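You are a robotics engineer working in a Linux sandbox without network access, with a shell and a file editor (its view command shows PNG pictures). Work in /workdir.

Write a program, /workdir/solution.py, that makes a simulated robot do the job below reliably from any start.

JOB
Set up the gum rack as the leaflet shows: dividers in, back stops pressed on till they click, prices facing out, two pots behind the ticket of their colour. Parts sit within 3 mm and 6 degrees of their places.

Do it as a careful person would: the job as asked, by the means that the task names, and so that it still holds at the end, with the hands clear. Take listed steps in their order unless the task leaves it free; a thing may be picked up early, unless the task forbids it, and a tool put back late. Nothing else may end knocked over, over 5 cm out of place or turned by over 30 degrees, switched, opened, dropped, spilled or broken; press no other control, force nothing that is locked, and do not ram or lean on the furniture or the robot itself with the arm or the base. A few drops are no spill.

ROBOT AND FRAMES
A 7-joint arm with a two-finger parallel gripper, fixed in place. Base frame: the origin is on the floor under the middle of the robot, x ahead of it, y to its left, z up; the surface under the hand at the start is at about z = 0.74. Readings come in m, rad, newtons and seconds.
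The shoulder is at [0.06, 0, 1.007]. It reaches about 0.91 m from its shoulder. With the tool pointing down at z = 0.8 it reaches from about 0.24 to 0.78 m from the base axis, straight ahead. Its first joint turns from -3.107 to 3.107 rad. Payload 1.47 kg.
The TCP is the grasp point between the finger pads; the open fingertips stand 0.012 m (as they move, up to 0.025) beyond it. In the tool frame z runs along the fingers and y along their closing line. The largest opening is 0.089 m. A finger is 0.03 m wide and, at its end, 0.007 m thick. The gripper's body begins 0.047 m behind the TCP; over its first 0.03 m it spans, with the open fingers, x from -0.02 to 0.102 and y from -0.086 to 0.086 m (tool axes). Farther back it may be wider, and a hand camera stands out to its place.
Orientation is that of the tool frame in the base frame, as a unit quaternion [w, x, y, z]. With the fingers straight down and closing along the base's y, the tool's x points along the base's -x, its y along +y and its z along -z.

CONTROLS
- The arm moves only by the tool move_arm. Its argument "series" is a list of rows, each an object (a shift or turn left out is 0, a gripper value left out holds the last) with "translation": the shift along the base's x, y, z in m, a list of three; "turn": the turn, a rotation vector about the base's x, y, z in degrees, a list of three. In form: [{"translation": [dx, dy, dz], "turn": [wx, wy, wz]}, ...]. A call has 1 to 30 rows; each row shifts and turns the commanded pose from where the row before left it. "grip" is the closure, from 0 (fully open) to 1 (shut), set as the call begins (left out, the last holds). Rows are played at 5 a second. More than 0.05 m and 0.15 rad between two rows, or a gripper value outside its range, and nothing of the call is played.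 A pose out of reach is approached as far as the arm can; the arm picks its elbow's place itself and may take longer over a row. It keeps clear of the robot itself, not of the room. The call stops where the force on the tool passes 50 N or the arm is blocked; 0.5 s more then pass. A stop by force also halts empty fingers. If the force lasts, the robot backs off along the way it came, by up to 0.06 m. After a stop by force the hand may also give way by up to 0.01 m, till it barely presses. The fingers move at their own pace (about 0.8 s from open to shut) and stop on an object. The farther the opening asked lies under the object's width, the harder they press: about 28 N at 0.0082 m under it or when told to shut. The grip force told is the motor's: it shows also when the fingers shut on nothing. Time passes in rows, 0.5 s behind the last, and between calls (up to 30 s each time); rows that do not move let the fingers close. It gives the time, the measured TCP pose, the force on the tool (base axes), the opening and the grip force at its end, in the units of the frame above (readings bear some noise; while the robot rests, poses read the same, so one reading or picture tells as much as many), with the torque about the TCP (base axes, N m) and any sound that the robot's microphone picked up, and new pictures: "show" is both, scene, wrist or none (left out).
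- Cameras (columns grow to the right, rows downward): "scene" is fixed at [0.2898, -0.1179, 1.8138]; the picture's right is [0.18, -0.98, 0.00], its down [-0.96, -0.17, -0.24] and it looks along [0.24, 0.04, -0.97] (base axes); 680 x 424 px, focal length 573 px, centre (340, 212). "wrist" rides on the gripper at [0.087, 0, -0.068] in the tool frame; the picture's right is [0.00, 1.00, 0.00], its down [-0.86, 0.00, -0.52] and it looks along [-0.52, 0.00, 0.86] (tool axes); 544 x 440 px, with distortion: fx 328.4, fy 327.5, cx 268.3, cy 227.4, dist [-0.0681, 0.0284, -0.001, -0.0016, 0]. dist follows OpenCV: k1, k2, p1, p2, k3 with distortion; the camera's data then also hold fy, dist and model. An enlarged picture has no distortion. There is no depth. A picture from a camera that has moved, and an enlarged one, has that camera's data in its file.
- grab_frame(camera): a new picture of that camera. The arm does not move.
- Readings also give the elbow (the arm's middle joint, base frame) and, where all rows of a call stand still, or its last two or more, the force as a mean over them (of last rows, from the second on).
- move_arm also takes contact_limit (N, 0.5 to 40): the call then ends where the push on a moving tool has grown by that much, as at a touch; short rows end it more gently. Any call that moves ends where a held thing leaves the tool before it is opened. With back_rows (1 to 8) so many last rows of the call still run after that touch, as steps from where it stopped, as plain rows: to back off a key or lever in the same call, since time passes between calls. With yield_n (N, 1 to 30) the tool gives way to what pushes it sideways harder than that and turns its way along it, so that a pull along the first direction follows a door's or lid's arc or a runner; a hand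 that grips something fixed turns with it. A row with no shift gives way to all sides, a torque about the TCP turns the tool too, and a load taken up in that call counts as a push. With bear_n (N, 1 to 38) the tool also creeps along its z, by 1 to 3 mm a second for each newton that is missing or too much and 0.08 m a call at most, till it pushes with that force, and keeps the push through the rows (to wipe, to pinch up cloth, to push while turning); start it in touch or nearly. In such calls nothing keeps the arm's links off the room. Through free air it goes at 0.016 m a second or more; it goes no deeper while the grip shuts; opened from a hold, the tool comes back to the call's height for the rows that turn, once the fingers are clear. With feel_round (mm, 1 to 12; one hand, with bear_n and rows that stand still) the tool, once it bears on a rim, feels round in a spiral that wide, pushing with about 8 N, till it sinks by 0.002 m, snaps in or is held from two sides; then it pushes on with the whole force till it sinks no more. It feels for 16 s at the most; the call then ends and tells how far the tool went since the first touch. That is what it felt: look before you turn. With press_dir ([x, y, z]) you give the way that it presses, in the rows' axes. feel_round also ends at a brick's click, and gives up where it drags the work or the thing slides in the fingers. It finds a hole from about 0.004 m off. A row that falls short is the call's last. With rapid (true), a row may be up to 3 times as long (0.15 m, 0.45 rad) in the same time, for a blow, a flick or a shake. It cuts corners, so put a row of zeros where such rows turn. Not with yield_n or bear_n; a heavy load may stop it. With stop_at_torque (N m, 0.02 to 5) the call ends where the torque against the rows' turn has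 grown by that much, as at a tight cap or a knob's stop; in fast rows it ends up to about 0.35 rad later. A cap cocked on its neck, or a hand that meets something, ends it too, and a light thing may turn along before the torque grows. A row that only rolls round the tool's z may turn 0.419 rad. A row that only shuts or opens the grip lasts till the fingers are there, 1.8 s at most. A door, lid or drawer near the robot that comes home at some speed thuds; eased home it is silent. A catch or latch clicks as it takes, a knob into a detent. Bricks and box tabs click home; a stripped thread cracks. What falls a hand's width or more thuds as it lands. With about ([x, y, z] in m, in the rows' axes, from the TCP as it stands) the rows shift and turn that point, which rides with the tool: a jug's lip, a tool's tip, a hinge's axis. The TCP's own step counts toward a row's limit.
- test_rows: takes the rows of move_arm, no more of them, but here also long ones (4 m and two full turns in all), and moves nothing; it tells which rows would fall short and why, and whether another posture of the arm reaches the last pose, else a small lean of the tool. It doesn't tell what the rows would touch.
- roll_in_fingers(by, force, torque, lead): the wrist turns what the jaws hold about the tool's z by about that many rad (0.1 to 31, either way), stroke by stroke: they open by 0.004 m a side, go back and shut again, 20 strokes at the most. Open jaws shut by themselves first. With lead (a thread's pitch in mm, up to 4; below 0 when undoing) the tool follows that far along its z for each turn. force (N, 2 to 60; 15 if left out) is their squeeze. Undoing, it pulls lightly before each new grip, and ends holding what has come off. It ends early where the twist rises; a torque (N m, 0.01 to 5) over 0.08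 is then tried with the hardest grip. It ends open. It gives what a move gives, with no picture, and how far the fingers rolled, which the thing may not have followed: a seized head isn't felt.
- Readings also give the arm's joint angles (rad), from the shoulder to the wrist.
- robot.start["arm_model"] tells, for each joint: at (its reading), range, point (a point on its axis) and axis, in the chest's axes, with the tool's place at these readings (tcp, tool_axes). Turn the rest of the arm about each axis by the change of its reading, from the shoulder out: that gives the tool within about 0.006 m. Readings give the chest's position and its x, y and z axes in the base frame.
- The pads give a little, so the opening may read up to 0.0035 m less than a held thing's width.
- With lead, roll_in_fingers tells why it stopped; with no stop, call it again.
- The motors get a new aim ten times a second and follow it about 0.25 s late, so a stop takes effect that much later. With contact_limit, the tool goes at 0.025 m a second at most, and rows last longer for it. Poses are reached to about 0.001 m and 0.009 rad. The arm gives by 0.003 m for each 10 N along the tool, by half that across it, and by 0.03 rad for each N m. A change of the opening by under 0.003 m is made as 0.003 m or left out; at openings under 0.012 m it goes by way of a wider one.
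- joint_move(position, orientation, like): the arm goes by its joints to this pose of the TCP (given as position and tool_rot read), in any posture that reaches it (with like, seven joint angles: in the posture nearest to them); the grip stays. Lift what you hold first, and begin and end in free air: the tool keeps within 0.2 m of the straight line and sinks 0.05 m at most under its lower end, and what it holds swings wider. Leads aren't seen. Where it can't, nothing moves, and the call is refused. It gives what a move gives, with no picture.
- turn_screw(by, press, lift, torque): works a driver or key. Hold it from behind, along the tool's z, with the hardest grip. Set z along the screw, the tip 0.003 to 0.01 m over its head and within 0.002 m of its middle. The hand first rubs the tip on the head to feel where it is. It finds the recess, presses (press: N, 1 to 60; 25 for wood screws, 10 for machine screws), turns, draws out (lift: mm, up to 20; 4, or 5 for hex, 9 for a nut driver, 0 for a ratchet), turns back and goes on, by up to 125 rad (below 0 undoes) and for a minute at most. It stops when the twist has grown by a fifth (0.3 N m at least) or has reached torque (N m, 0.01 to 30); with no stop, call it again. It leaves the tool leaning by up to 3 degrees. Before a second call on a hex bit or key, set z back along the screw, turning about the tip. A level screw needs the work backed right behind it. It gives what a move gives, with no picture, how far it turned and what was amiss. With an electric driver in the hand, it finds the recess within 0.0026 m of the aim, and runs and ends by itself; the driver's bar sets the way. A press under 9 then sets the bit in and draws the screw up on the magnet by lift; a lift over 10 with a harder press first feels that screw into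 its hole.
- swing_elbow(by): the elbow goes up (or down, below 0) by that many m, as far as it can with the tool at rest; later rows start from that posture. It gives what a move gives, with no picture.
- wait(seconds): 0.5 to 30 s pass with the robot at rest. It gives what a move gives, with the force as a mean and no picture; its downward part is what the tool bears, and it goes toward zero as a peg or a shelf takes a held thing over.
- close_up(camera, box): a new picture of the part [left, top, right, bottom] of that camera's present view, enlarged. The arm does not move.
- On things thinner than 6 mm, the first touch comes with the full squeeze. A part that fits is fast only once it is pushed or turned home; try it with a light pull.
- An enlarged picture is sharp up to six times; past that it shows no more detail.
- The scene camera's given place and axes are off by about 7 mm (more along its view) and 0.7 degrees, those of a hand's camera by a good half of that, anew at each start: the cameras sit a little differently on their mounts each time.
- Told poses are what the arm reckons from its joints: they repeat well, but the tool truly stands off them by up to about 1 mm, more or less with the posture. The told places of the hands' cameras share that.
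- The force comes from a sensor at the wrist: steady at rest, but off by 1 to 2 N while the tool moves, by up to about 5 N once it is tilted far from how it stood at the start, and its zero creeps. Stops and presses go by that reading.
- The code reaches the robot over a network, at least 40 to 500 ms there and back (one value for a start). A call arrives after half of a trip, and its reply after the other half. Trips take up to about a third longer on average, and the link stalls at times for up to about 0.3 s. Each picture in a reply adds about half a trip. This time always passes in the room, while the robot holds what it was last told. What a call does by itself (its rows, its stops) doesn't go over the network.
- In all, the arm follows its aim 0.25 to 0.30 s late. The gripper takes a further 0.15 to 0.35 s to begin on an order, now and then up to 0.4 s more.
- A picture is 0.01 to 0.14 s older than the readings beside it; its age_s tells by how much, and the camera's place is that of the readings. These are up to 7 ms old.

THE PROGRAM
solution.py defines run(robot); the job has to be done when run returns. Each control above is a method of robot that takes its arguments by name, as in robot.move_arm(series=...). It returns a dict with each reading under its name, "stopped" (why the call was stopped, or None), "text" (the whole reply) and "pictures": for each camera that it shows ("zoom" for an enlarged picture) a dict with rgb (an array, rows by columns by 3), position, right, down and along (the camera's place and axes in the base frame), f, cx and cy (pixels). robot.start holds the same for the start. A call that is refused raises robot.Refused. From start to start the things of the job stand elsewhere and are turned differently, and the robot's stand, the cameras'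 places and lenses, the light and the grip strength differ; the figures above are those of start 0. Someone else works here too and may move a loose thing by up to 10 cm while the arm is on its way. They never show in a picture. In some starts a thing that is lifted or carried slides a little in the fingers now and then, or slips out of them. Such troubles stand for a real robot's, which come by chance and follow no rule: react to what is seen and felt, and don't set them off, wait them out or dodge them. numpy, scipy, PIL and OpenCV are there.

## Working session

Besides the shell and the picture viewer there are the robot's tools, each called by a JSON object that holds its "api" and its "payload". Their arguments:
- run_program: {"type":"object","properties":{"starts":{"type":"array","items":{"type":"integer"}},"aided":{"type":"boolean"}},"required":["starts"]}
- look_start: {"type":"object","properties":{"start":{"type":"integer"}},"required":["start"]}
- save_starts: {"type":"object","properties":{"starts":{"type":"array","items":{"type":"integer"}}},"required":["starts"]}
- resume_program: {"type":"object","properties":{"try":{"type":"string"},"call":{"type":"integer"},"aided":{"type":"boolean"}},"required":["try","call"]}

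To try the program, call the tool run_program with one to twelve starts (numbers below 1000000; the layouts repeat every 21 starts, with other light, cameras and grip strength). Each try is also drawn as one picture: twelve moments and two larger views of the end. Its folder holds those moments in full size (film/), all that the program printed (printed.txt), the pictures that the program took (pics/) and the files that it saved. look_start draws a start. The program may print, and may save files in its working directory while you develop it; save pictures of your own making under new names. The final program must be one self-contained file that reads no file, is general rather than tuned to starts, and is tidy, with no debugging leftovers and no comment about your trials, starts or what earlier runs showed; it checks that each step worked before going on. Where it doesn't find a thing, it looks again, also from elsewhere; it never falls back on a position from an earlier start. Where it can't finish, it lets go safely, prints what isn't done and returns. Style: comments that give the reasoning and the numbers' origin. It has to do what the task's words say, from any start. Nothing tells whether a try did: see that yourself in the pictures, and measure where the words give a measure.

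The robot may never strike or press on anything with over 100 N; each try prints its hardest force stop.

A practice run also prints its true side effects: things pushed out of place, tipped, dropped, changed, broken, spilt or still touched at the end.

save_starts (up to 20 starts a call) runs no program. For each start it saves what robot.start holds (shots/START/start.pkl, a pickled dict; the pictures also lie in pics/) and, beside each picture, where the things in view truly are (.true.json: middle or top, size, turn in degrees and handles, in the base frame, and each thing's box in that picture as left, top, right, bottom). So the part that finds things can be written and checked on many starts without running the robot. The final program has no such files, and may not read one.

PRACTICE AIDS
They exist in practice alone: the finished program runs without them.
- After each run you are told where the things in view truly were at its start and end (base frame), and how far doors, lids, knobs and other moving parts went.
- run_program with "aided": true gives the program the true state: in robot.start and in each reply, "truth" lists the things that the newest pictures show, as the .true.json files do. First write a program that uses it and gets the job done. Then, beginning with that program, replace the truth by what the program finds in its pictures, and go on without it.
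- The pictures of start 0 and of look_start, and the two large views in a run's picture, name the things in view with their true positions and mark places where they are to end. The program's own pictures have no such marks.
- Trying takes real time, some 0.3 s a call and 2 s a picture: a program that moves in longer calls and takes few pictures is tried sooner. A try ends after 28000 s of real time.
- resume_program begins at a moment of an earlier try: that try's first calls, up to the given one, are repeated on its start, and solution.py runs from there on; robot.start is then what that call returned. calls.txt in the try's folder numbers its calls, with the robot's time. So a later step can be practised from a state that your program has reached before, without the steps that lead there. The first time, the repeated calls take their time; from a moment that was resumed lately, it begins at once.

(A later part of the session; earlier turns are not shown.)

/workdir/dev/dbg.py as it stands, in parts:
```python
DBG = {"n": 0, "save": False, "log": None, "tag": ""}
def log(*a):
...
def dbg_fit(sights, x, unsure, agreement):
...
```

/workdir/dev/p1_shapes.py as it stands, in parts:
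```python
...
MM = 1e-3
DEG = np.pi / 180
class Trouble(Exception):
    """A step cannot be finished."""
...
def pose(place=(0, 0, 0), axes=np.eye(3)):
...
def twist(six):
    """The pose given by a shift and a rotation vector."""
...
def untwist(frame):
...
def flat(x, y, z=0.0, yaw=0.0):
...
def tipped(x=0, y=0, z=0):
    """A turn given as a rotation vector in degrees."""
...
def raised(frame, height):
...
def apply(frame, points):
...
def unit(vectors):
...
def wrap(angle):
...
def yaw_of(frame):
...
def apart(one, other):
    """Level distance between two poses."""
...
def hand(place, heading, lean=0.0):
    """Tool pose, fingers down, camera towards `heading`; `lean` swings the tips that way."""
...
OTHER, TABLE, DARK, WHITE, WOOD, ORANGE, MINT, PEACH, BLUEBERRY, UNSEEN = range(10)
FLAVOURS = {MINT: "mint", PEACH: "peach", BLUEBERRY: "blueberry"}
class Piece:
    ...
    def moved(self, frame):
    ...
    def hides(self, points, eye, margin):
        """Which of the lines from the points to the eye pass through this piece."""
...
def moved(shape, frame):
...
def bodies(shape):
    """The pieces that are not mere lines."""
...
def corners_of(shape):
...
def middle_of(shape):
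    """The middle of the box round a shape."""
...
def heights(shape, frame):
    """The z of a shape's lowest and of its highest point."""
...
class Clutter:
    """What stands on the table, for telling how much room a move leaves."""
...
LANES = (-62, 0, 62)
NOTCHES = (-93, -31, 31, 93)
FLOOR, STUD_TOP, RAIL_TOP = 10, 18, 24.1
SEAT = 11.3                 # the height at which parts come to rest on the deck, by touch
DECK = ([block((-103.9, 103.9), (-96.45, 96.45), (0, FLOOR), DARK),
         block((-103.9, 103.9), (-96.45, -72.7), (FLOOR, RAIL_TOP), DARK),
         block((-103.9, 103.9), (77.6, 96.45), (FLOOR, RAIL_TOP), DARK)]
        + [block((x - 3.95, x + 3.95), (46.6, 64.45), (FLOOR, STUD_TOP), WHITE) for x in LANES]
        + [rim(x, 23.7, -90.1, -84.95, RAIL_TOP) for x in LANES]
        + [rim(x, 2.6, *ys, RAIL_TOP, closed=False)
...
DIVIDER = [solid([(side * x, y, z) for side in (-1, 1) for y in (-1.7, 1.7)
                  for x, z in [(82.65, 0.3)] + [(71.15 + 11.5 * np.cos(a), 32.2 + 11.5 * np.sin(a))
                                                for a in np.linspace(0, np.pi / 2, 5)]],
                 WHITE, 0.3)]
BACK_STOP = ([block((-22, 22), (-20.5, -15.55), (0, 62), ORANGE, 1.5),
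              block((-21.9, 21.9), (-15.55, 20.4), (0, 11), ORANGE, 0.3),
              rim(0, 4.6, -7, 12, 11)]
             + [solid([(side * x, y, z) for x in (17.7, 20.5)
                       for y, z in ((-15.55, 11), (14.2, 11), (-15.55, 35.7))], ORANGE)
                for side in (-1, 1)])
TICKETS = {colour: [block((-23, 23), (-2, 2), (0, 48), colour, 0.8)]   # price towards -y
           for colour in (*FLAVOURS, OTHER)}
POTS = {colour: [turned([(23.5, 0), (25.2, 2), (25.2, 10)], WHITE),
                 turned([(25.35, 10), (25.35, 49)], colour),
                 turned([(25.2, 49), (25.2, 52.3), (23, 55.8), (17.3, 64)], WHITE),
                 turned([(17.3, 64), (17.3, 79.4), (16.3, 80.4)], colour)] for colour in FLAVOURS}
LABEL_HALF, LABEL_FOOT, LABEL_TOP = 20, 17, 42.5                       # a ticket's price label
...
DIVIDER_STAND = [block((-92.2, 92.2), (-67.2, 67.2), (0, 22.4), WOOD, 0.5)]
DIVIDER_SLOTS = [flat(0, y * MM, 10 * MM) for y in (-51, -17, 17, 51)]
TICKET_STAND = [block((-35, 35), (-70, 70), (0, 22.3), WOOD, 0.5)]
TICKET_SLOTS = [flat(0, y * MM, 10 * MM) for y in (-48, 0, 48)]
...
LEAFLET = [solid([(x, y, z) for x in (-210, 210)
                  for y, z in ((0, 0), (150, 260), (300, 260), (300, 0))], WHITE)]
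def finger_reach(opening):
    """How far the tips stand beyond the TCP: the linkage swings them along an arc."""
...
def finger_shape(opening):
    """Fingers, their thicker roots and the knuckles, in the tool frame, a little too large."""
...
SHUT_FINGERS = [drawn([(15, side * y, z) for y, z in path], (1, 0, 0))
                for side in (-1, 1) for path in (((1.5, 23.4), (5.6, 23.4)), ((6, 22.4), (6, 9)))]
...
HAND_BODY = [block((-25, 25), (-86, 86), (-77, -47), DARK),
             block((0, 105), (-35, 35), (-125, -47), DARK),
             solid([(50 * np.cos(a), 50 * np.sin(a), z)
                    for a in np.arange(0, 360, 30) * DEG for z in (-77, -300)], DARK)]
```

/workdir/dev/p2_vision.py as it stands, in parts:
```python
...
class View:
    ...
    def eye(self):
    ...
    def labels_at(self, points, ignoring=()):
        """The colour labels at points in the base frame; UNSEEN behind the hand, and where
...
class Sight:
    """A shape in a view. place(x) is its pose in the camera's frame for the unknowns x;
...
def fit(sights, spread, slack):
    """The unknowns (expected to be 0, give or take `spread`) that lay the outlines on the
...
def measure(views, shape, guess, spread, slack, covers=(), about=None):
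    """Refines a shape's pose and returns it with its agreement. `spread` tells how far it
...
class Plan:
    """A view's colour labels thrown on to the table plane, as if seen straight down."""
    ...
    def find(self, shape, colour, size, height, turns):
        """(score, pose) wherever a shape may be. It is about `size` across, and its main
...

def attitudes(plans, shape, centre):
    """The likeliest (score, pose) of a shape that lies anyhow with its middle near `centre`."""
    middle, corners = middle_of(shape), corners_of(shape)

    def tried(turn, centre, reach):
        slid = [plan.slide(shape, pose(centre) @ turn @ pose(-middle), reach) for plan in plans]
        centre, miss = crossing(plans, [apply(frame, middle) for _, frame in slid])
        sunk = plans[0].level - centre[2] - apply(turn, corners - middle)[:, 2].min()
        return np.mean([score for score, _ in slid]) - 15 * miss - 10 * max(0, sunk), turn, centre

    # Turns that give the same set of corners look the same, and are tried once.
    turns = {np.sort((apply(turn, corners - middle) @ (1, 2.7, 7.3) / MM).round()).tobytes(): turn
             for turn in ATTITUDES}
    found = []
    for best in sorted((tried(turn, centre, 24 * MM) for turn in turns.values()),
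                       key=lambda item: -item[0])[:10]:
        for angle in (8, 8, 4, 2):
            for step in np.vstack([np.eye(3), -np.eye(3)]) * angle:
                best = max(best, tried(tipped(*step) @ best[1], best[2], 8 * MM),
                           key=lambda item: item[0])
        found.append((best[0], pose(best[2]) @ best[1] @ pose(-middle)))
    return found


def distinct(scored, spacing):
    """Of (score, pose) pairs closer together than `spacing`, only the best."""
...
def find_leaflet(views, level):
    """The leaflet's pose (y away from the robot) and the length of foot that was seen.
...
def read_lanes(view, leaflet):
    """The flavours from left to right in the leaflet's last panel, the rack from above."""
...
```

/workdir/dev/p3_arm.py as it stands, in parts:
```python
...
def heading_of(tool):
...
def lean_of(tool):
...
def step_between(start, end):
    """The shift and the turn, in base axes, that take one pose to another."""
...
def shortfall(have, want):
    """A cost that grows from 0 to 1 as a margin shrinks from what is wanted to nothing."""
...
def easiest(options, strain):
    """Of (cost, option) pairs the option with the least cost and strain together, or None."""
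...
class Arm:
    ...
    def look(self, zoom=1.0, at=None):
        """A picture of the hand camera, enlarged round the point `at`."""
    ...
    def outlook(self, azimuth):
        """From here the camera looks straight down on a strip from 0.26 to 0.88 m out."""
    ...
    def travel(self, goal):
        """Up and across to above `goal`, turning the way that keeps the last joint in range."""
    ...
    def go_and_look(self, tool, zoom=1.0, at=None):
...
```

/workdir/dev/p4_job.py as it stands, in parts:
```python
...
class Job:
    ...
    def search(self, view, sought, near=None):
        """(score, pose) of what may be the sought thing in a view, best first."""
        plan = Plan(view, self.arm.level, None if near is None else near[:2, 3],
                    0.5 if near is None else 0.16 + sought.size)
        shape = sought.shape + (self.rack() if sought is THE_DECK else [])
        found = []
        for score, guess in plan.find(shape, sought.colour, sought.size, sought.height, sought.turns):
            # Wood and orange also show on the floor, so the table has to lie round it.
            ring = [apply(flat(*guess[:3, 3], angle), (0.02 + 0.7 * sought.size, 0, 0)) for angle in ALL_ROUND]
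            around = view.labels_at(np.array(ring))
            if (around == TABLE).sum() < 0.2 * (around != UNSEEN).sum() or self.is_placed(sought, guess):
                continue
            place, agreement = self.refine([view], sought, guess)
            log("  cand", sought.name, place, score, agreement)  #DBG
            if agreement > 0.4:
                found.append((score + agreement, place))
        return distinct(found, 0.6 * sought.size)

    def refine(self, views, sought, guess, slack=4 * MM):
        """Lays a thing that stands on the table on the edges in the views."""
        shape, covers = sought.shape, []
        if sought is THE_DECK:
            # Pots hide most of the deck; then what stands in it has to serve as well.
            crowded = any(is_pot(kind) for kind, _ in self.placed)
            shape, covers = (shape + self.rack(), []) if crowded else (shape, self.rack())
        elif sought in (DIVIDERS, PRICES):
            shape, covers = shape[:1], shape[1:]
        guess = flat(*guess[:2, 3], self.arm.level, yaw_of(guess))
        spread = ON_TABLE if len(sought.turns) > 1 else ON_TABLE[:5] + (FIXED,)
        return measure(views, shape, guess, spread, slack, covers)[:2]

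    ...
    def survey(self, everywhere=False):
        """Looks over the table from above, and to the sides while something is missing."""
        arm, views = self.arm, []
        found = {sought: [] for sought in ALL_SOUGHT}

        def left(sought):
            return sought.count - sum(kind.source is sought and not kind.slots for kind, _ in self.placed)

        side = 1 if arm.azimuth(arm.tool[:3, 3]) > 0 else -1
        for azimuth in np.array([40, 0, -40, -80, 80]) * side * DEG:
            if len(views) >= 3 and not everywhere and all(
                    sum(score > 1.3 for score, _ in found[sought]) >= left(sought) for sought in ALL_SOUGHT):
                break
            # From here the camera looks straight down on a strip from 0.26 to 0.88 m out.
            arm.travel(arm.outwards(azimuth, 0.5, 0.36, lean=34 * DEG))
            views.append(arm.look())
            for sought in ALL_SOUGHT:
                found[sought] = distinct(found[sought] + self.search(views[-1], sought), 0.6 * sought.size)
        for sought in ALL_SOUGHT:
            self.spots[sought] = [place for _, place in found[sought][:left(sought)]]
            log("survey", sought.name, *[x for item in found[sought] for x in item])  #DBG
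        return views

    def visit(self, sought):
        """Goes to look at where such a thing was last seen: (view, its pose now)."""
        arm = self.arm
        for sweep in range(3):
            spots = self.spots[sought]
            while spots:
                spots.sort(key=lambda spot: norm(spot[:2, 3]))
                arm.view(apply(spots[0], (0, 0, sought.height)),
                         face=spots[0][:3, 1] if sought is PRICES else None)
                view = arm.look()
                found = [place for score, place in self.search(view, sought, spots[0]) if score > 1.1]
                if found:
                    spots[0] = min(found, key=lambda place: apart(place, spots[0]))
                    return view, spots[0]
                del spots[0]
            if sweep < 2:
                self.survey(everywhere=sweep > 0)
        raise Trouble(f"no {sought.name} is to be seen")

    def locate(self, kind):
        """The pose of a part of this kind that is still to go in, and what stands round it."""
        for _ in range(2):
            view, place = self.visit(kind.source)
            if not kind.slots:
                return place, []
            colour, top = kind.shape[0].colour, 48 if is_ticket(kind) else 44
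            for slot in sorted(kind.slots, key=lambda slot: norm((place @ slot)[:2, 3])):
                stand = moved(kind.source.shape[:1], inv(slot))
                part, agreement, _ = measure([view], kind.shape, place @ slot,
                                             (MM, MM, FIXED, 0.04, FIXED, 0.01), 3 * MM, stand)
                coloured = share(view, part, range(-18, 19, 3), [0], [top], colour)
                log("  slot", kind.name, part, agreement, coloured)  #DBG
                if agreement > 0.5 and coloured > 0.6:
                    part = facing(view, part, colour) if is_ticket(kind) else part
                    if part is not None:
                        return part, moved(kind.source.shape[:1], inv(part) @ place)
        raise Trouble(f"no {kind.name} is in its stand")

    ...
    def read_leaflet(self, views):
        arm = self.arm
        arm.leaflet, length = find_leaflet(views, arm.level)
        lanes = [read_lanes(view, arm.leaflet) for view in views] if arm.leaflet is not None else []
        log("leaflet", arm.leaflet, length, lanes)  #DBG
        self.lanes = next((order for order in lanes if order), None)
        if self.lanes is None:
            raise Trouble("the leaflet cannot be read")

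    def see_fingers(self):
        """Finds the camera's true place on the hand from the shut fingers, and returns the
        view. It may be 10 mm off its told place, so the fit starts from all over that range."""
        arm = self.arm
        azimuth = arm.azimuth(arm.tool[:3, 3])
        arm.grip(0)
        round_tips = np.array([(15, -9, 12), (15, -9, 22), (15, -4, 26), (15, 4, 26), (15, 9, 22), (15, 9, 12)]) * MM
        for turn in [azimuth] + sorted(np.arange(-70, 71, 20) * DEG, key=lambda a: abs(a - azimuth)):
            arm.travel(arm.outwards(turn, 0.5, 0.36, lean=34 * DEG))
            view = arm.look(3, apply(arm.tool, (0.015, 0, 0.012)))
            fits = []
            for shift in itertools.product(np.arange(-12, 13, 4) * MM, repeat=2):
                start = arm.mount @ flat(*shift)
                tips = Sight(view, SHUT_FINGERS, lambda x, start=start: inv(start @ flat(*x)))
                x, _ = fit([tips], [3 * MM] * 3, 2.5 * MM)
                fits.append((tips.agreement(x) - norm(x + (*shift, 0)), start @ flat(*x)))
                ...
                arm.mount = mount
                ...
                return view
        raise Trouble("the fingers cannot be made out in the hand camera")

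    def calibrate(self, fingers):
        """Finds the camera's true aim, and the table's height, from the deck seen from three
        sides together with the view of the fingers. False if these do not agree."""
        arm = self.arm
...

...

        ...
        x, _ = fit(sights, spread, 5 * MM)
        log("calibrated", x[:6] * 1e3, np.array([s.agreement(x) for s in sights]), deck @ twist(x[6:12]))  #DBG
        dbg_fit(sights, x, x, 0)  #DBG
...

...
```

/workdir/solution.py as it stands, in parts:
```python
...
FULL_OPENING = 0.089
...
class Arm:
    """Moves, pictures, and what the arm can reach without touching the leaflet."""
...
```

```bash
cd /workdir/dev && cat > p4_parts.py <<'EOF'


# ---------------------------------------------------------------- the parts

HALF_TURN = tipped(z=180)
ALL_ROUND = np.arange(0, 360, 12) * DEG
FIXED = 1e-5                    # the spread of what is known
WIDER = 14 * MM                 # the jaws open this much wider than the part
HOVER = 45 * MM                 # from this far back the hand makes straight for a part


@dataclass(eq=False)
class Sought:
    """A thing that stands on the table (see Plan.find). A stand has slots for a part."""
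    name: str
    count: int
    shape: list
    colour: int
    size: float
    height: float
    turns: np.ndarray
    slots: list = ()
    part: list = ()


@dataclass
class Fit:
    """How a part's foot enters its place, in millimetres."""
    depth: float        # from this height over the place it can catch
    marks: list         # points that have to meet the place ...
    play: tuple         # ... within so much along x and y


@dataclass(eq=False)
class Goal:
    """A place for a part."""
    holder: Sought      # the deck or a stand; None for the bare table
    seat: np.ndarray    # an upright frame at the part's foot, in the holder's frame
    rest: np.ndarray    # the part's pose in that frame
    fit: Fit = None


@dataclass(eq=False)
class Grip:
    """A way to hold a part."""
    tool: np.ndarray    # the tool's pose and ...
    pinch: np.ndarray   # ... the point between the pads, in the part's frame
    width: float
    roll: float         # by this much the part is rocked as the pads close
    seats: bool         # whether the part can go on the deck like this
    by_tips: bool       # whether only the fingers' very tips get hold


@dataclass(eq=False)
class Kind:
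    """A kind of part."""
    name: str
    shape: list
    colour: int
    source: Sought      # the part itself, or the stand that it comes in
    twins: list         # the turns that leave it as it was
    fit: Fit
    grips: list


def grips(point, axis, width, leans=(1, 0), rolls=(0,), by_tips=False):
    """The grips from all round at a point (mm), closing along an axis of the part. Those
    within `leans` (degrees from straight above) can seat it."""
    across = {"x": tipped(z=90), "y": np.eye(4), "z": tipped(x=90)}[axis]
    point, reach, found = np.array(point) * MM, finger_reach(width * MM), []
    for heading, lean in itertools.product((0, np.pi), range(-180, 180, 5)):
        turn = across @ hand((0, 0, 0), heading, lean * DEG)
        pad = (0, 0, reach - 10 * MM)
        if by_tips:     # the part lies flat, so the leading corner just skims the table
            pad = (14 * MM * np.sign(round(turn[1, 0] * turn[1, 2], 3)), 0, reach - 1.3 * MM)
        seats = leans[0] <= lean <= leans[1]
        found += [Grip(pose(point) @ turn @ inv(pose(pad)), point, width * MM, roll * DEG,
                       seats, by_tips) for roll in (rolls if seats else (0,))]
    return found


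def gripping(part, grip):
    """The tool's pose for taking a part. One that leans a little is set straight by the pads."""
    tool = part @ grip.tool
    slope = np.arcsin(tool[2, 1])
    if abs(slope) > 8 * DEG:
        return tool
    about = hand(apply(part, grip.pinch), heading_of(tool))
    return about @ twist([0, 0, 0, slope + grip.roll, 0, 0]) @ inv(about) @ tool


def backed(tool, by=HOVER):
    return tool @ flat(0, 0, -by)


def resting(shape, turn):
    """The pose in which the turned shape rests on the origin."""
    x, y, _ = apply(turn, middle_of(shape))
    return flat(-x, -y, -heights(shape, turn)[0]) @ turn


THE_DECK = Sought("deck", 1, DECK, DARK, 0.2, 0.012, ALL_ROUND)
DIVIDERS = Sought("divider stand", 1, DIVIDER_STAND, WOOD, 0.15, 0.022, ALL_ROUND[:15],
                  DIVIDER_SLOTS, DIVIDER)
PRICES = Sought("ticket stand", 1, TICKET_STAND, WOOD, 0.09, 0.022, ALL_ROUND[:15],
                TICKET_SLOTS, TICKETS[OTHER])
STOPS = Sought("back stop", 3, BACK_STOP, ORANGE, 0.05, 0.03, ALL_ROUND)

# A flat part can rock by about 6 degrees in its stand, which gains 20 mm of reach. The grips
# that cannot seat a part are for picking it up when it lies on the table.
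ROCKING = range(-6, 7, 2)
A_DIVIDER = Kind(
    "divider", DIVIDER, WHITE, DIVIDERS, [np.eye(4), HALF_TURN],
    Fit(RAIL_TOP - SEAT, [(-83, 0, 0), (83, 0, 0)], (0.8, 0.6)),
    grips((0, 0, 32), "y", 4, (-10, 40), ROCKING) + grips((0, 0, 38), "y", 4, (25, 40), ROCKING)
    + grips((0, 0, 21.9), "z", 43.7, by_tips=True) + grips((50, 0, 21.9), "z", 43.7, by_tips=True))
A_STOP = Kind(
    "back stop", BACK_STOP, ORANGE, STOPS, [np.eye(4)],
    Fit(STUD_TOP - SEAT, [(0, -7, 0), (0, 12, 0)], (0.6, 0.55)),
    grips((0, -18, 48), "y", 5, (0, 10)) + grips((0, -18, 53), "y", 5)
    + grips((0, -18, 48), "x", 44) + grips((0, -2, 19), "x", 44) + grips((0, -10, 12), "x", 44))
TICKET_GRIPS = (grips((0, 0, 36), "y", 4, (-10, 40), ROCKING)
                + grips((0, 0, 41), "y", 4, (25, 40), ROCKING)
                + [grip for x in (-9, 9) for z in (15, 34) for grip in grips((x, 0, z), "y", 4)]
                + grips((0, 0, 38), "x", 46, by_tips=True))
A_TICKET = {colour: Kind(f"{name} ticket", TICKETS[colour], colour, PRICES, [np.eye(4)],
                         Fit(RAIL_TOP - SEAT, [(-23, 0, 0), (23, 0, 0)], (0.7, 0.6)), TICKET_GRIPS)
            for colour, name in FLAVOURS.items()}
POT_GRIPS = grips((0, 0, 75.5), "y", 34.6, (-10, 40)) + grips((0, 0, 32), "y", 50.5)
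A_POT = {colour: Kind(f"{name} pot", POTS[colour], colour,
                      Sought(f"{name} pot", 2, POTS[colour], colour, 0.04, 0.06, [0]),
                      [tipped(z=angle) for angle in range(0, 360, 15)],
                      Fit(62, [(0, 0, 0), (0, 0, 50)], (1.0, 2.0)), POT_GRIPS)
         for colour, name in FLAVOURS.items()}
ALL_SOUGHT = [THE_DECK, DIVIDERS, PRICES, STOPS] + [kind.source for kind in A_POT.values()]
STAND_FIT = Fit(12.4, [(-22, 0, 0), (22, 0, 0)], (2.0, 0.6))


def is_flat(kind):
    return bool(kind.source.slots)


def is_ticket(kind):
    return kind.source is PRICES


def is_pot(kind):
    return kind in A_POT.values()


def steps_for(lanes):
    """(kind, goal) in the leaflet's order; `lanes` are the flavours from the left."""
    def step(kind, x, y, yaw=0):
        seat = flat(x * MM, y * MM, SEAT * MM, yaw * DEG)
        return kind, Goal(THE_DECK, seat, np.eye(4), kind.fit)

    pairs = list(zip(LANES, lanes))
    # Pots are turned so that the fingers open across the lane, where there is room.
    return ([step(A_DIVIDER, x, 2.5, 90) for x in NOTCHES]
            + [step(A_STOP, x, 53) for x in LANES]
            + [step(A_TICKET[colour], x, -87.5) for x, colour in pairs]
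            + [step(A_POT[colour], x, y, 90) for y in (6, -45.8) for x, colour in pairs])


def grid(xs, ys, zs):
    return np.array(list(itertools.product(xs, ys, zs))) * MM


def shows_colour(view, kind, part):
    """Whether the part's colour shows all along its top."""
    y = kind.grips[0].pinch[1] / MM
    top = heights(kind.shape, np.eye(4))[1] / MM
    labels = view.labels_at(apply(part, grid(range(-12, 13, 2), [y], [top - 1])))
    return (labels == kind.colour).sum() > 0.6 * (labels != UNSEEN).sum()


def right_way_round(views, kind, ticket, covers):
    """A ticket's outline looks alike in eight ways; its white label tells them apart. Returns
    the pose that suits the views best, or None if they show neither face."""
    middle, face = middle_of(kind.shape), grid(range(-21, 22, 2), [0], range(3, 46, 2))
    label = ((np.abs(face[:, 0]) < LABEL_HALF * MM)
             & (np.abs(2 * face[:, 2] / MM - LABEL_FOOT - LABEL_TOP) < LABEL_TOP - LABEL_FOOT))
    scored = []
    for flip, angle in itertools.product((np.eye(4), HALF_TURN), (0, 180, 90, 270)):
        twin, right = ticket @ pose(middle) @ tipped(y=angle) @ flip @ pose(-middle), []
        for view in views:
            towards = unit(apply(inv(twin), view.eye) - middle)[1]
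            points = apply(twin, face + (0, 2 * MM * np.sign(towards), 0))
            labels = view.labels_at(points)
            seen = (labels != UNSEEN) & (abs(towards) > 0.15)
            for piece in covers:
                seen &= ~piece.hides(points, view.eye, MM)
            right += list(((labels == kind.colour) != (label & (towards < 0)))[seen])
        # A plain back tells nothing of up and down, so then the pose stays as it was given.
        if len(right) > 100:
            scored.append((np.mean(right) + 0.05 * (angle == 0), twin))
    log("  ways", np.array([score for score, _ in scored]))  #DBG
    return max(scored, key=lambda item: item[0], default=(0, None))[1]
EOF
cat > p5_scene.py <<'EOF'


# ---------------------------------------------------------------- the scene

class Scene:
    """What is known to stand on the table, and the looking that keeps it up to date."""

    def __init__(self, arm):
        self.arm = arm
        self.spots = {sought: [] for sought in ALL_SOUGHT}      # where things were last seen
        # The parts in the deck and in the stands, as (shape, pose in the holder's frame).
        self.inside = {sought: [(sought.part, slot) for slot in sought.slots]
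                       for sought in ALL_SOUGHT}

    def frame(self, holder):
        return np.eye(4) if holder is None else self.spots[holder][0]

    def pose_of(self, goal):
        return self.frame(goal.holder) @ goal.seat @ goal.rest

    def filling(self, holder):
        return [piece for shape, place in self.inside[holder] for piece in moved(shape, place)]

    def things(self):
        """(shape, pose) of everything known."""
        return [(shape, spot @ place) for sought, spots in self.spots.items() for spot in spots
                for shape, place in [(sought.shape, np.eye(4))] + self.inside[sought]]

    def pieces(self):
        return [piece for shape, place in self.things() for piece in bodies(moved(shape, place))]

    def forget(self, kind, part):
        """Strikes a part that is being worked on from the things that stand about."""
        for sought, spots in self.spots.items():
            if sought.shape is kind.shape:
                spots[:] = [spot for spot in spots if apart(spot, part) > 0.015]
            elif spots:
                self.inside[sought] = [
                    (shape, place) for shape, place in self.inside[sought]
                    if shape is not kind.shape or apart(spots[0] @ place, part) > 0.015]

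    # ---- things that stand upright

    def search(self, view, sought, near=None):
        """(score, pose) of what may be the sought thing in a view, best first."""
        plan = Plan(view, self.arm.level, None if near is None else near[:2, 3],
                    0.5 if near is None else 0.16 + sought.size)
        filling = self.filling(sought)
        for piece in filling if sought.slots else ():
            piece.colour = OTHER
        in_deck = [place for shape, place in self.inside[THE_DECK] if shape is sought.shape]
        found = []
        for score, guess in plan.find(sought.shape + filling, sought.colour, sought.size,
                                      sought.height, sought.turns):
            # Wood and orange also show on the floor, so the table has to lie round it.
            ring = np.c_[np.cos(ALL_ROUND), np.sin(ALL_ROUND), 0 * ALL_ROUND]
            around = view.labels_at(guess[:3, 3] + ring * (0.02 + 0.7 * sought.size))
            if ((around == TABLE).sum() < 0.2 * (around != UNSEEN).sum() or
                    any(apart(self.frame(THE_DECK) @ place, guess) < 0.015 for place in in_deck)):
                continue
            place, agreement = self.refine([view], sought, guess, 4 * MM)
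            log("  cand", sought.name, place, score, agreement)  #DBG
            # A fallen stop or pot agrees with an upright one by up to 0.6.
            if agreement > (0.4 if sought.count == 1 else 0.67):
                found.append((score + agreement, place))
        return distinct(found, 0.6 * sought.size)

    def refine(self, views, sought, guess, slack):
        """Lays a thing that stands on the table on the edges in the views."""
        guess = flat(*guess[:2, 3], self.arm.level, yaw_of(guess))
        shape, covers = sought.shape, self.filling(sought)
        if any(part in POTS.values() for part, _ in self.inside[sought]):
            shape, covers = shape + covers, []      # pots hide most of the deck, so they count
        spread = (0.01, 0.01, 0.7 * MM, 0.002, 0.002, 0.1 if len(sought.turns) > 1 else FIXED)
        return measure(views, shape, guess, spread, slack, moved(covers, guess))

    def survey(self, everywhere=False):
        """Looks over the table from above, and to the sides while something is missing."""
        arm, views = self.arm, []
        found = {sought: [] for sought in ALL_SOUGHT}
        left = {sought: sought.count - sum(shape is sought.shape for shape, _ in self.inside[THE_DECK])
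                for sought in ALL_SOUGHT}
        side = 1 if arm.azimuth(arm.tool[:3, 3]) > 0 else -1
        for azimuth in np.array([40, 0, -40, -80, 80]) * side * DEG:
            if len(views) >= 3 and not everywhere and all(
                    sum(score > 1.3 for score, _ in found[each]) >= left[each] for each in found):
                break
            views.append(arm.go_and_look(arm.outlook(azimuth)))
            for sought in ALL_SOUGHT:
                found[sought] = distinct(found[sought] + self.search(views[-1], sought),
                                         0.6 * sought.size)
        for sought in ALL_SOUGHT:
            if found[sought] or sought.count > 1:
                self.spots[sought] = [place for _, place in found[sought][:left[sought]]]
            log("survey", sought.name, *[x for item in found[sought] for x in item])  #DBG
        return views

    def visit(self, sought):
        """Goes to look at where such a thing was last seen, and surveys the table again if
        it is gone: (view, its pose now)."""
        for sweep in range(3):
            spots = self.spots[sought]
            for spot in sorted(spots, key=lambda spot: norm(spot[:2, 3])):
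                view = self.arm.view(apply(spot, (0, 0, sought.height)))
                found = [place for score, place in self.search(view, sought, spot) if score > 1.1]
                others = [other for other in spots if other is not spot]
                if found:
                    place = min(found, key=lambda place: apart(place, spot))
                    log("  visit", sought.name, "MOVED" * int(apart(place, spot) > 0.015), apart(place, spot) / MM)  #DBG
                    spots[:] = [place] + [other for other in others if apart(other, place) > 0.03]
                    return view, place
                log("  visit", sought.name, "GONE")  #DBG
                if sought.count > 1:
                    spots[:] = others
            if sweep < 2:
                self.survey(everywhere=sweep > 0)
        raise Trouble(f"no {sought.name} is to be seen")

    def see(self, holder, views, least=0.5):
        """Measures the deck or a stand anew. False if it is not where it was."""
        place, agreement = self.refine(views, holder, self.frame(holder), 3 * MM)
        log("  deck", place, agreement)  #DBG
        if agreement > least:
            self.spots[holder] = [place]
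        return agreement > least

    def take_stock(self, stand):
        """Goes to see which part is in which slot of a stand."""
        view, place = self.visit(stand)
        kinds = [A_DIVIDER] if stand is DIVIDERS else A_TICKET.values()
        self.inside[stand] = []
        for slot, kind in itertools.product(stand.slots, kinds):
            part, agreement = measure([view], kind.shape, place @ slot,
                                      (MM, MM, FIXED, 0.04, FIXED, 0.01), 3 * MM,
                                      moved(stand.shape, place))
            log("  slot", kind.name, part, agreement, shows_colour(view, kind, part))  #DBG
            if agreement > 0.5 and shows_colour(view, kind, part):
                self.inside[stand].append((kind.shape, inv(place) @ part))

    def locate(self, kind):
        """Where a part of this kind waits for its turn."""
        if not is_flat(kind):
            return Goal(None, self.visit(kind.source)[1], np.eye(4))
        for _ in range(2):
            self.take_stock(kind.source)
            goals = [Goal(kind.source, place, np.eye(4))
                     for shape, place in self.inside[kind.source] if shape is kind.shape]
            if goals:
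                return min(goals, key=lambda goal: norm(self.pose_of(goal)[:2, 3]))
        raise Trouble(f"no {kind.name} is in its stand")

    def confirm(self, kind, goal):
        """Looks, from two sides if need be, whether a part is at a place: its pose, or None."""
        for attempt in range(2):
            x, y, _ = self.pose_of(goal)[:3, :3].T
            sides = ([-y], [y]) if is_ticket(kind) else ([y, -y], [x, -x])
            view = self.arm.view(apply(self.pose_of(goal), middle_of(kind.shape)), 0.26,
                                 sides[attempt])
            if goal.holder and not self.see(goal.holder, [view]):
                view = self.visit(goal.holder)[0]
            # One view cannot tell a higher part from a nearer one, so the height is taken as known.
            covers, rock = self.pieces(), 0.03 if is_flat(kind) else 0.005
            part, agreement = measure(
                [view], kind.shape, self.pose_of(goal), (2 * MM, 2 * MM, 0.5 * MM, rock, 0.01, 0.03),
                4 * MM, covers, about=self.frame(goal.holder) @ goal.seat)
            log("CONFIRM", kind.name, untwist(inv(self.pose_of(goal)) @ part) * 1e3, agreement, shows_colour(view, kind, part))  #DBG
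            if agreement > 0.6 and shows_colour(view, kind, part):
                part = right_way_round([view], kind, part, covers) if is_ticket(kind) else part
                if part is not None:
                    return part
        return None

    # ---- parts that have fallen

    def hunt(self, kind, near=None):
        """The pose of a part that may lie anyhow: near a point, or else anywhere."""
        arm = self.arm
        alike = {ORANGE} if kind is A_STOP else {kind.colour, OTHER, *FLAVOURS}
        known = [piece for piece in self.pieces() if piece.colour in alike]
        known += moved(LEAFLET, arm.leaflet)
        start = arm.tool[:3, 3] if near is None else near
        azimuths = sorted(np.arange(-80, 81, 32) * DEG, key=lambda a: abs(a - arm.azimuth(start)))
        tried = []
        for azimuth in [None] * (near is not None) + azimuths:
            view = (arm.view((*near[:2], arm.level), 0.34) if azimuth is None
                    else arm.go_and_look(arm.outlook(azimuth)))
            plan = Plan(view, arm.level + 0.015, ignoring=known)
            patches = plan.patches(kind.colour, 28 * MM if is_ticket(kind) else 6 * MM)
            log("HUNT", kind.name, azimuth, *[patch * 1e3 for patch in patches])  #DBG
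            for patch in sorted(patches, key=lambda patch: norm(patch - start[:2]))[:3]:
                if norm(patch - arm.shoulder[:2]) < 0.9 and sum(
                        norm(patch - other) < 0.03 for other in tried) < 2:
                    tried.append(patch)
                    part = self.size_up(kind, np.r_[patch, plan.level], known)
                    if part is not None:
                        return part
        raise Trouble(f"no {kind.name} is to be found")

    def size_up(self, kind, centre, known):
        """The pose of a part near `centre`, from three sides; None if it is something else."""
        arm, views = self.arm, []
        for angle in arm.azimuth(centre) + np.array([0, 120, -120]) * DEG:
            with contextlib.suppress(Trouble):
                views.append(arm.view(centre, 0.27, [(np.cos(angle), np.sin(angle), 0)]))
        dbg_stray(self, kind, centre, known, views)  #DBG
        return self.make_out(kind, centre, known, views) if len(views) > 1 else None

    def make_out(self, kind, centre, known, views):
        level, middle, covers = self.arm.level, middle_of(kind.shape), self.pieces()
        plans = [Plan(view, level, centre[:2], 0.2, ignoring=known) for view in views]
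        for plan in plans if is_ticket(kind) else ():
            plan.patches(kind.colour, 28 * MM)      # fills in the label
        fits = []
        for score, part in attitudes(plans, kind.shape, centre):
            for slack in (6 * MM, 2 * MM):
                part, agreement = measure(views, kind.shape, part, (5 * MM,) * 3 + (0.1,) * 3,
                                          slack, covers, about=pose(apply(part, middle)))
            log("  attitude", part, score, agreement, heights(kind.shape, part)[0] / MM)  #DBG
            if heights(kind.shape, part)[0] > level - 3 * MM:
                fits.append((agreement + 0.5 * score, agreement, part))
        _, agreement, part = max(fits, key=lambda item: item[0], default=(0, 0, None))
        if agreement < 0.55:
            return None
        above = heights(kind.shape, part)[0] - level
        part = raised(part, -above) if above < 2 * MM else part
        return right_way_round(views, kind, part, covers) if is_ticket(kind) else part

    def bare_spots(self, near, radius):
        """A few bare places on the table, in easy reach and close to the point `near`."""
        arm, spots = self.arm, []
        for swing in np.array([0, 30, -30, 60, -60]) * DEG:
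            azimuth = np.clip(arm.azimuth(near) + swing, -1.4, 1.4)
            plan = Plan(arm.go_and_look(arm.outlook(azimuth)), arm.level, cell=4 * MM)
            bare = cv2.morphologyEx((plan.labels == TABLE).astype(np.uint8), cv2.MORPH_CLOSE,
                                    np.ones((2, 2)))
            rows, columns = np.nonzero(cv2.distanceTransform(bare, cv2.DIST_L2, 3) > radius / plan.cell)
            places = plan.corner + np.c_[columns, rows] * plan.cell
            places = places[np.abs(norm(places - arm.shoulder[:2], axis=1) - 0.485) < 0.135]
            spots = distinct(spots + [(-norm(place - near[:2]), flat(*place, arm.level))
                                      for place in places[::3]], 0.07)
            if len(spots) >= 3:
                break
        return [place for _, place in spots[:5]]

    # ---- getting ready

    def read_leaflet(self, views):
        """Places the leaflet, and returns the lanes' flavours as it shows them."""
        arm = self.arm
        for azimuth in np.array([20, -20, 60, -60, 0]) * DEG:
            arm.leaflet, length = find_leaflet(views, arm.level)
            orders = [read_lanes(view, arm.leaflet) for view in views if length > 0.3]
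            log("leaflet", arm.leaflet, length, orders)  #DBG
            if any(orders):
                return next(filter(None, orders))
            views = views + [arm.go_and_look(arm.outlook(azimuth))]
        raise Trouble("the leaflet cannot be read")

    def see_fingers(self):
        """Finds the camera's true place on the hand from the shut fingers, and returns the
        view. It may be 10 mm off its told place, so the fit starts from all over that range."""
        arm = self.arm
        azimuth = arm.azimuth(arm.tool[:3, 3])
        round_tips = np.vstack([grid([15], (-9, 9), (12, 22)), grid([15], (-4, 4), [26])])
        arm.grip(0)
        for turn in [azimuth] + sorted(np.arange(-70, 71, 20) * DEG, key=lambda a: abs(a - azimuth)):
            arm.travel(arm.outlook(turn))
            view = arm.look(3, apply(arm.tool, (0.015, 0, 0.012)))
            fits = []
            for shift in grid(range(-12, 13, 4), range(-12, 13, 4), [0]):
                start = arm.mount @ pose(shift)
                tips = Sight(view, SHUT_FINGERS, lambda x, start=start: inv(start @ pose(x)))
                x = fit([tips], [3 * MM] * 3, 2.5 * MM)
                fits.append((tips.agreement(x) - norm(x + shift), start @ pose(x)))
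            agreement, mount = max(fits, key=lambda item: item[0])
            view.camera, view.blanked = view.tool @ mount, view.labels
            behind = view.labels_at(apply(view.tool, round_tips))
            log("fingers", agreement, behind, untwist(inv(arm.mount) @ mount) * 1e3)  #DBG
            if agreement > 0.9 and DARK not in behind:      # black on black would mislead
                arm.mount = mount
                arm.grip(FULL_OPENING)
                return view
        raise Trouble("the fingers cannot be made out in the hand camera")

    def calibrate(self, fingers):
        """Finds the camera's true aim, and the table's height, from the deck seen from three
        sides together with the view of the fingers. False if these do not agree."""
        arm = self.arm
        deck, mount = self.visit(THE_DECK)[1], arm.mount
        middle = deck[:3, 3]
        # Unknown: the mount, the deck, and how far the tool stands off each told pose.
        spread = [2 * MM] * 3 + [0.007] * 3 + [0.01] * 3 + [0.001, 0.001, 0.05] + [0.3 * MM] * 9
        sights = [Sight(fingers, SHUT_FINGERS, lambda x: inv(mount @ twist(x[:6])))]
        for first, turn, lean, distance in ((12, 0, 10, 0.3), (15, -110, 0, 0.25), (18, 110, 0, 0.25)):
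            ahead = pose(-apply(mount, (0, 0, distance)))
            options = [(abs(other - turn) * DEG,
                        hand(middle, arm.azimuth(middle) + other * DEG, lean * DEG) @ ahead)
                       for other in range(turn - 60, turn + 61, 10)]
            _, tool = easiest(options, arm.strain)
            if tool is None:
                return False
            view = arm.go_and_look(tool, 1.2, middle)

            def place(x, first=first, tool=view.tool):
                camera = pose(x[first:first + 3]) @ tool @ mount @ twist(x[:6])
                return inv(camera) @ deck @ twist(x[6:12])

            sights.append(Sight(view, DECK, place, moved(view.in_hand, inv(deck) @ view.tool)))
        for slack in (5 * MM, 10 * MM, 15 * MM):
            x = fit(sights, spread, slack)
            log("calibrated", x[:6] * 1e3, np.array([s.agreement(x) for s in sights]), deck @ twist(x[6:12]))  #DBG
            dbg_fit(sights, x, 0)  #DBG
            if min(sight.agreement(x) for sight in sights) > 0.7:
                arm.mount, self.spots[THE_DECK] = mount @ twist(x[:6]), [deck @ twist(x[6:12])]
                arm.level = self.frame(THE_DECK)[2, 3]
                return True
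        return False
EOF
cat > p6_job.py <<'EOF'


# ---------------------------------------------------------------- planning a move

MOST_LEAN = 75 * DEG            # beyond this the wrist comes down on the table


@functools.lru_cache(None)
def hand_shape(opening):
    return finger_shape(opening) + HAND_BODY


def lean_cost(tool):
    """Upright is best; leaning, the camera had better be on the high side."""
    lean = lean_of(tool)
    return lean + lean ** 2 + 0.2 * (tool[2, 0] < -0.02)


class Planner:
    """Chooses how to grip a part, and where to take it with that grip."""

    def __init__(self, scene, kind):
        self.scene, self.arm, self.kind = scene, scene.arm, kind
        self.clutter, self.itself = Clutter(scene.pieces()), Clutter(bodies(kind.shape))
        self.pick_strain = functools.lru_cache(None)(self.pick_strain)

    def strain(self, tool, grip):
        """Like Arm.strain, for gripping or letting go here, with the way in and out."""
        arm, load = self.arm, moved(self.kind.shape, inv(grip.tool))
        shut, wide = hand_shape(grip.width + 2 * MM), hand_shape(grip.width + WIDER)
        if heights(shut, tool)[0] < arm.level - (1.5 if grip.by_tips else -1) * MM:
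            return np.inf
        total = arm.strain(tool, load)
        if total < np.inf:
            total += 0.3 * arm.strain(backed(tool), [])
        if total == np.inf:
            return total
        way = [backed(tool, HOVER * k / 3) for k in range(4)]
        way += [raised(backed(tool), k * 0.025) for k in (1, 2, 3)]
        # The hand's shape is drawn about 1.5 mm too large.
        room = 1.5 * MM + min([self.clutter.room(shut, tool)]
                              + [self.clutter.room(wide, each) for each in way])
        return total + 2 * shortfall(room, 5 * MM) if room > 0 else np.inf

    def pick_strain(self, pick):
        part, grip = pick
        if min(self.itself.room(hand_shape(grip.width + extra), grip.tool)
               for extra in (2 * MM, WIDER)) < 0:
            return np.inf
        return self.strain(gripping(self.parts[part], grip), grip)

    def picks(self, part):
        """(cost, (twin, grip)) for the grips that come from above with a nearly level jaw."""
        self.parts = [part @ twin for twin in self.kind.twins]
        found = []
        for (twin, turned_part), grip in itertools.product(enumerate(self.parts), self.kind.grips):
            tool = turned_part @ grip.tool
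            if lean_of(tool) < MOST_LEAN + DEG and abs(tool[2, 1]) < 0.75:
                turn = wrap(heading_of(tool) - self.arm.azimuth(tool[:3, 3]))
                found.append((lean_cost(tool) * (1 + 3 * grip.by_tips) + 6 * abs(grip.roll)
                              + 0.05 * abs(turn), (twin, grip)))
        return found

    def direct(self, part, goal):
        """(the part's pose, grip, goal) for putting the part straight in, or None."""
        place = self.scene.pose_of(goal)
        at_goal = functools.lru_cache(None)(lambda grip: self.strain(place @ grip.tool, grip))

        def strain(pick):
            return np.inf if self.pick_strain(pick) == np.inf else self.pick_strain(pick) + at_goal(pick[1])

        cost, pick = easiest([(cost + lean_cost(pick[1].tool), pick)
                              for cost, pick in self.picks(part) if pick[1].seats], strain)
        log("  direct", cost)  #DBG
        return None if pick is None else (self.parts[pick[0]], pick[1], goal)

    def rests(self, part):
        """(cost, turn, goals) for the ways to set the part down so as to grip it anew. Upright
        is best. What cannot be stood up at once goes on end into a stand, or as it lies on
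        to open ground."""
        scene, kind = self.scene, self.kind
        size = norm(corners_of(kind.shape) - middle_of(kind.shape), axis=1).max()
        table = [(None, spot @ tipped(z=yaw)) for yaw in range(0, 360, 30)
                 for spot in scene.bare_spots(part[:3, 3], size + 12 * MM) if spot is not None]
        rests = [(3 * is_flat(kind), np.eye(4), table), (6, pose(axes=part[:3, :3]), table)]
        if is_flat(kind):
            scene.take_stock(DIVIDERS)
            scene.forget(kind, part)
            slots = [(DIVIDERS, slot @ turn) for slot in DIVIDER_SLOTS for turn in (np.eye(4), HALF_TURN)
                     if all(apart(slot, full) > 0.015 for _, full in scene.inside[DIVIDERS])]
            rests += [(0, np.eye(4), slots)] + [(1.5, tipped(y=angle), slots) for angle in (-90, 90)]
        else:
            # Let go from a slight tilt, these rock back on to their feet.
            tilt = 10 if is_pot(kind) else 20
            rests += [(0.6, tipped(*turn), table)
                      for turn in ((tilt, 0), (-tilt, 0), (0, tilt), (0, -tilt))]
        self.clutter = Clutter(scene.pieces())
        return [(cost, turn, [Goal(holder, seat, resting(kind.shape, turn), STAND_FIT)
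                              for holder, seat in places]) for cost, turn, places in rests]

    def best_goal(self, part, grip, goals):
        options = []
        for goal in goals:
            place = self.scene.pose_of(goal)
            out = place[:2, 3] - self.arm.shoulder[:2]
            # The next grip comes from the part's top, which had better face the robot.
            cost = (0.5 * apart(place, part) + 10 * max(0.0, norm(out) - 0.66)
                    + 0.8 * (place[:2, 2] @ unit(out) + norm(place[:2, 2])))
            if all(norm(step_between(place, part @ twin) / (1, 1, 1, 20, 20, 20)) > 0.015
                   for twin in self.kind.twins) or self.arm.load:
                options.append((cost, goal))
        return easiest(options, lambda goal: self.strain(self.scene.pose_of(goal) @ grip.tool, grip))

    def by_way_of_rest(self, part, picks):
        """(the part's pose, grip, goal) for setting the part down better, or None."""
        rests = self.rests(part)
        best_goal = functools.lru_cache(None)(
            lambda grip, rest: self.best_goal(part, grip, rests[rest][2]))
        options = [(pick_cost + cost + lean_cost(turn @ pick[1].tool), (pick, rest))
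                   for pick_cost, pick in picks for rest, (cost, turn, _) in enumerate(rests)
                   if lean_of(turn @ pick[1].tool) < MOST_LEAN + DEG]

        def strain(option):
            pick, rest = option
            first = 0.0 if self.arm.load else self.pick_strain(pick)
            return first if first == np.inf else first + best_goal(pick[1], rest)[0]

        cost, option = easiest(options, strain)
        log("  by rest", cost, len(options), option and option[1])  #DBG
        if option is None:
            raise Trouble(f"there is no way to move the {self.kind.name}")
        (twin, grip), rest = option
        return self.parts[twin], grip, best_goal(grip, rest)[1]
EOF
```

```text
(no output)
```

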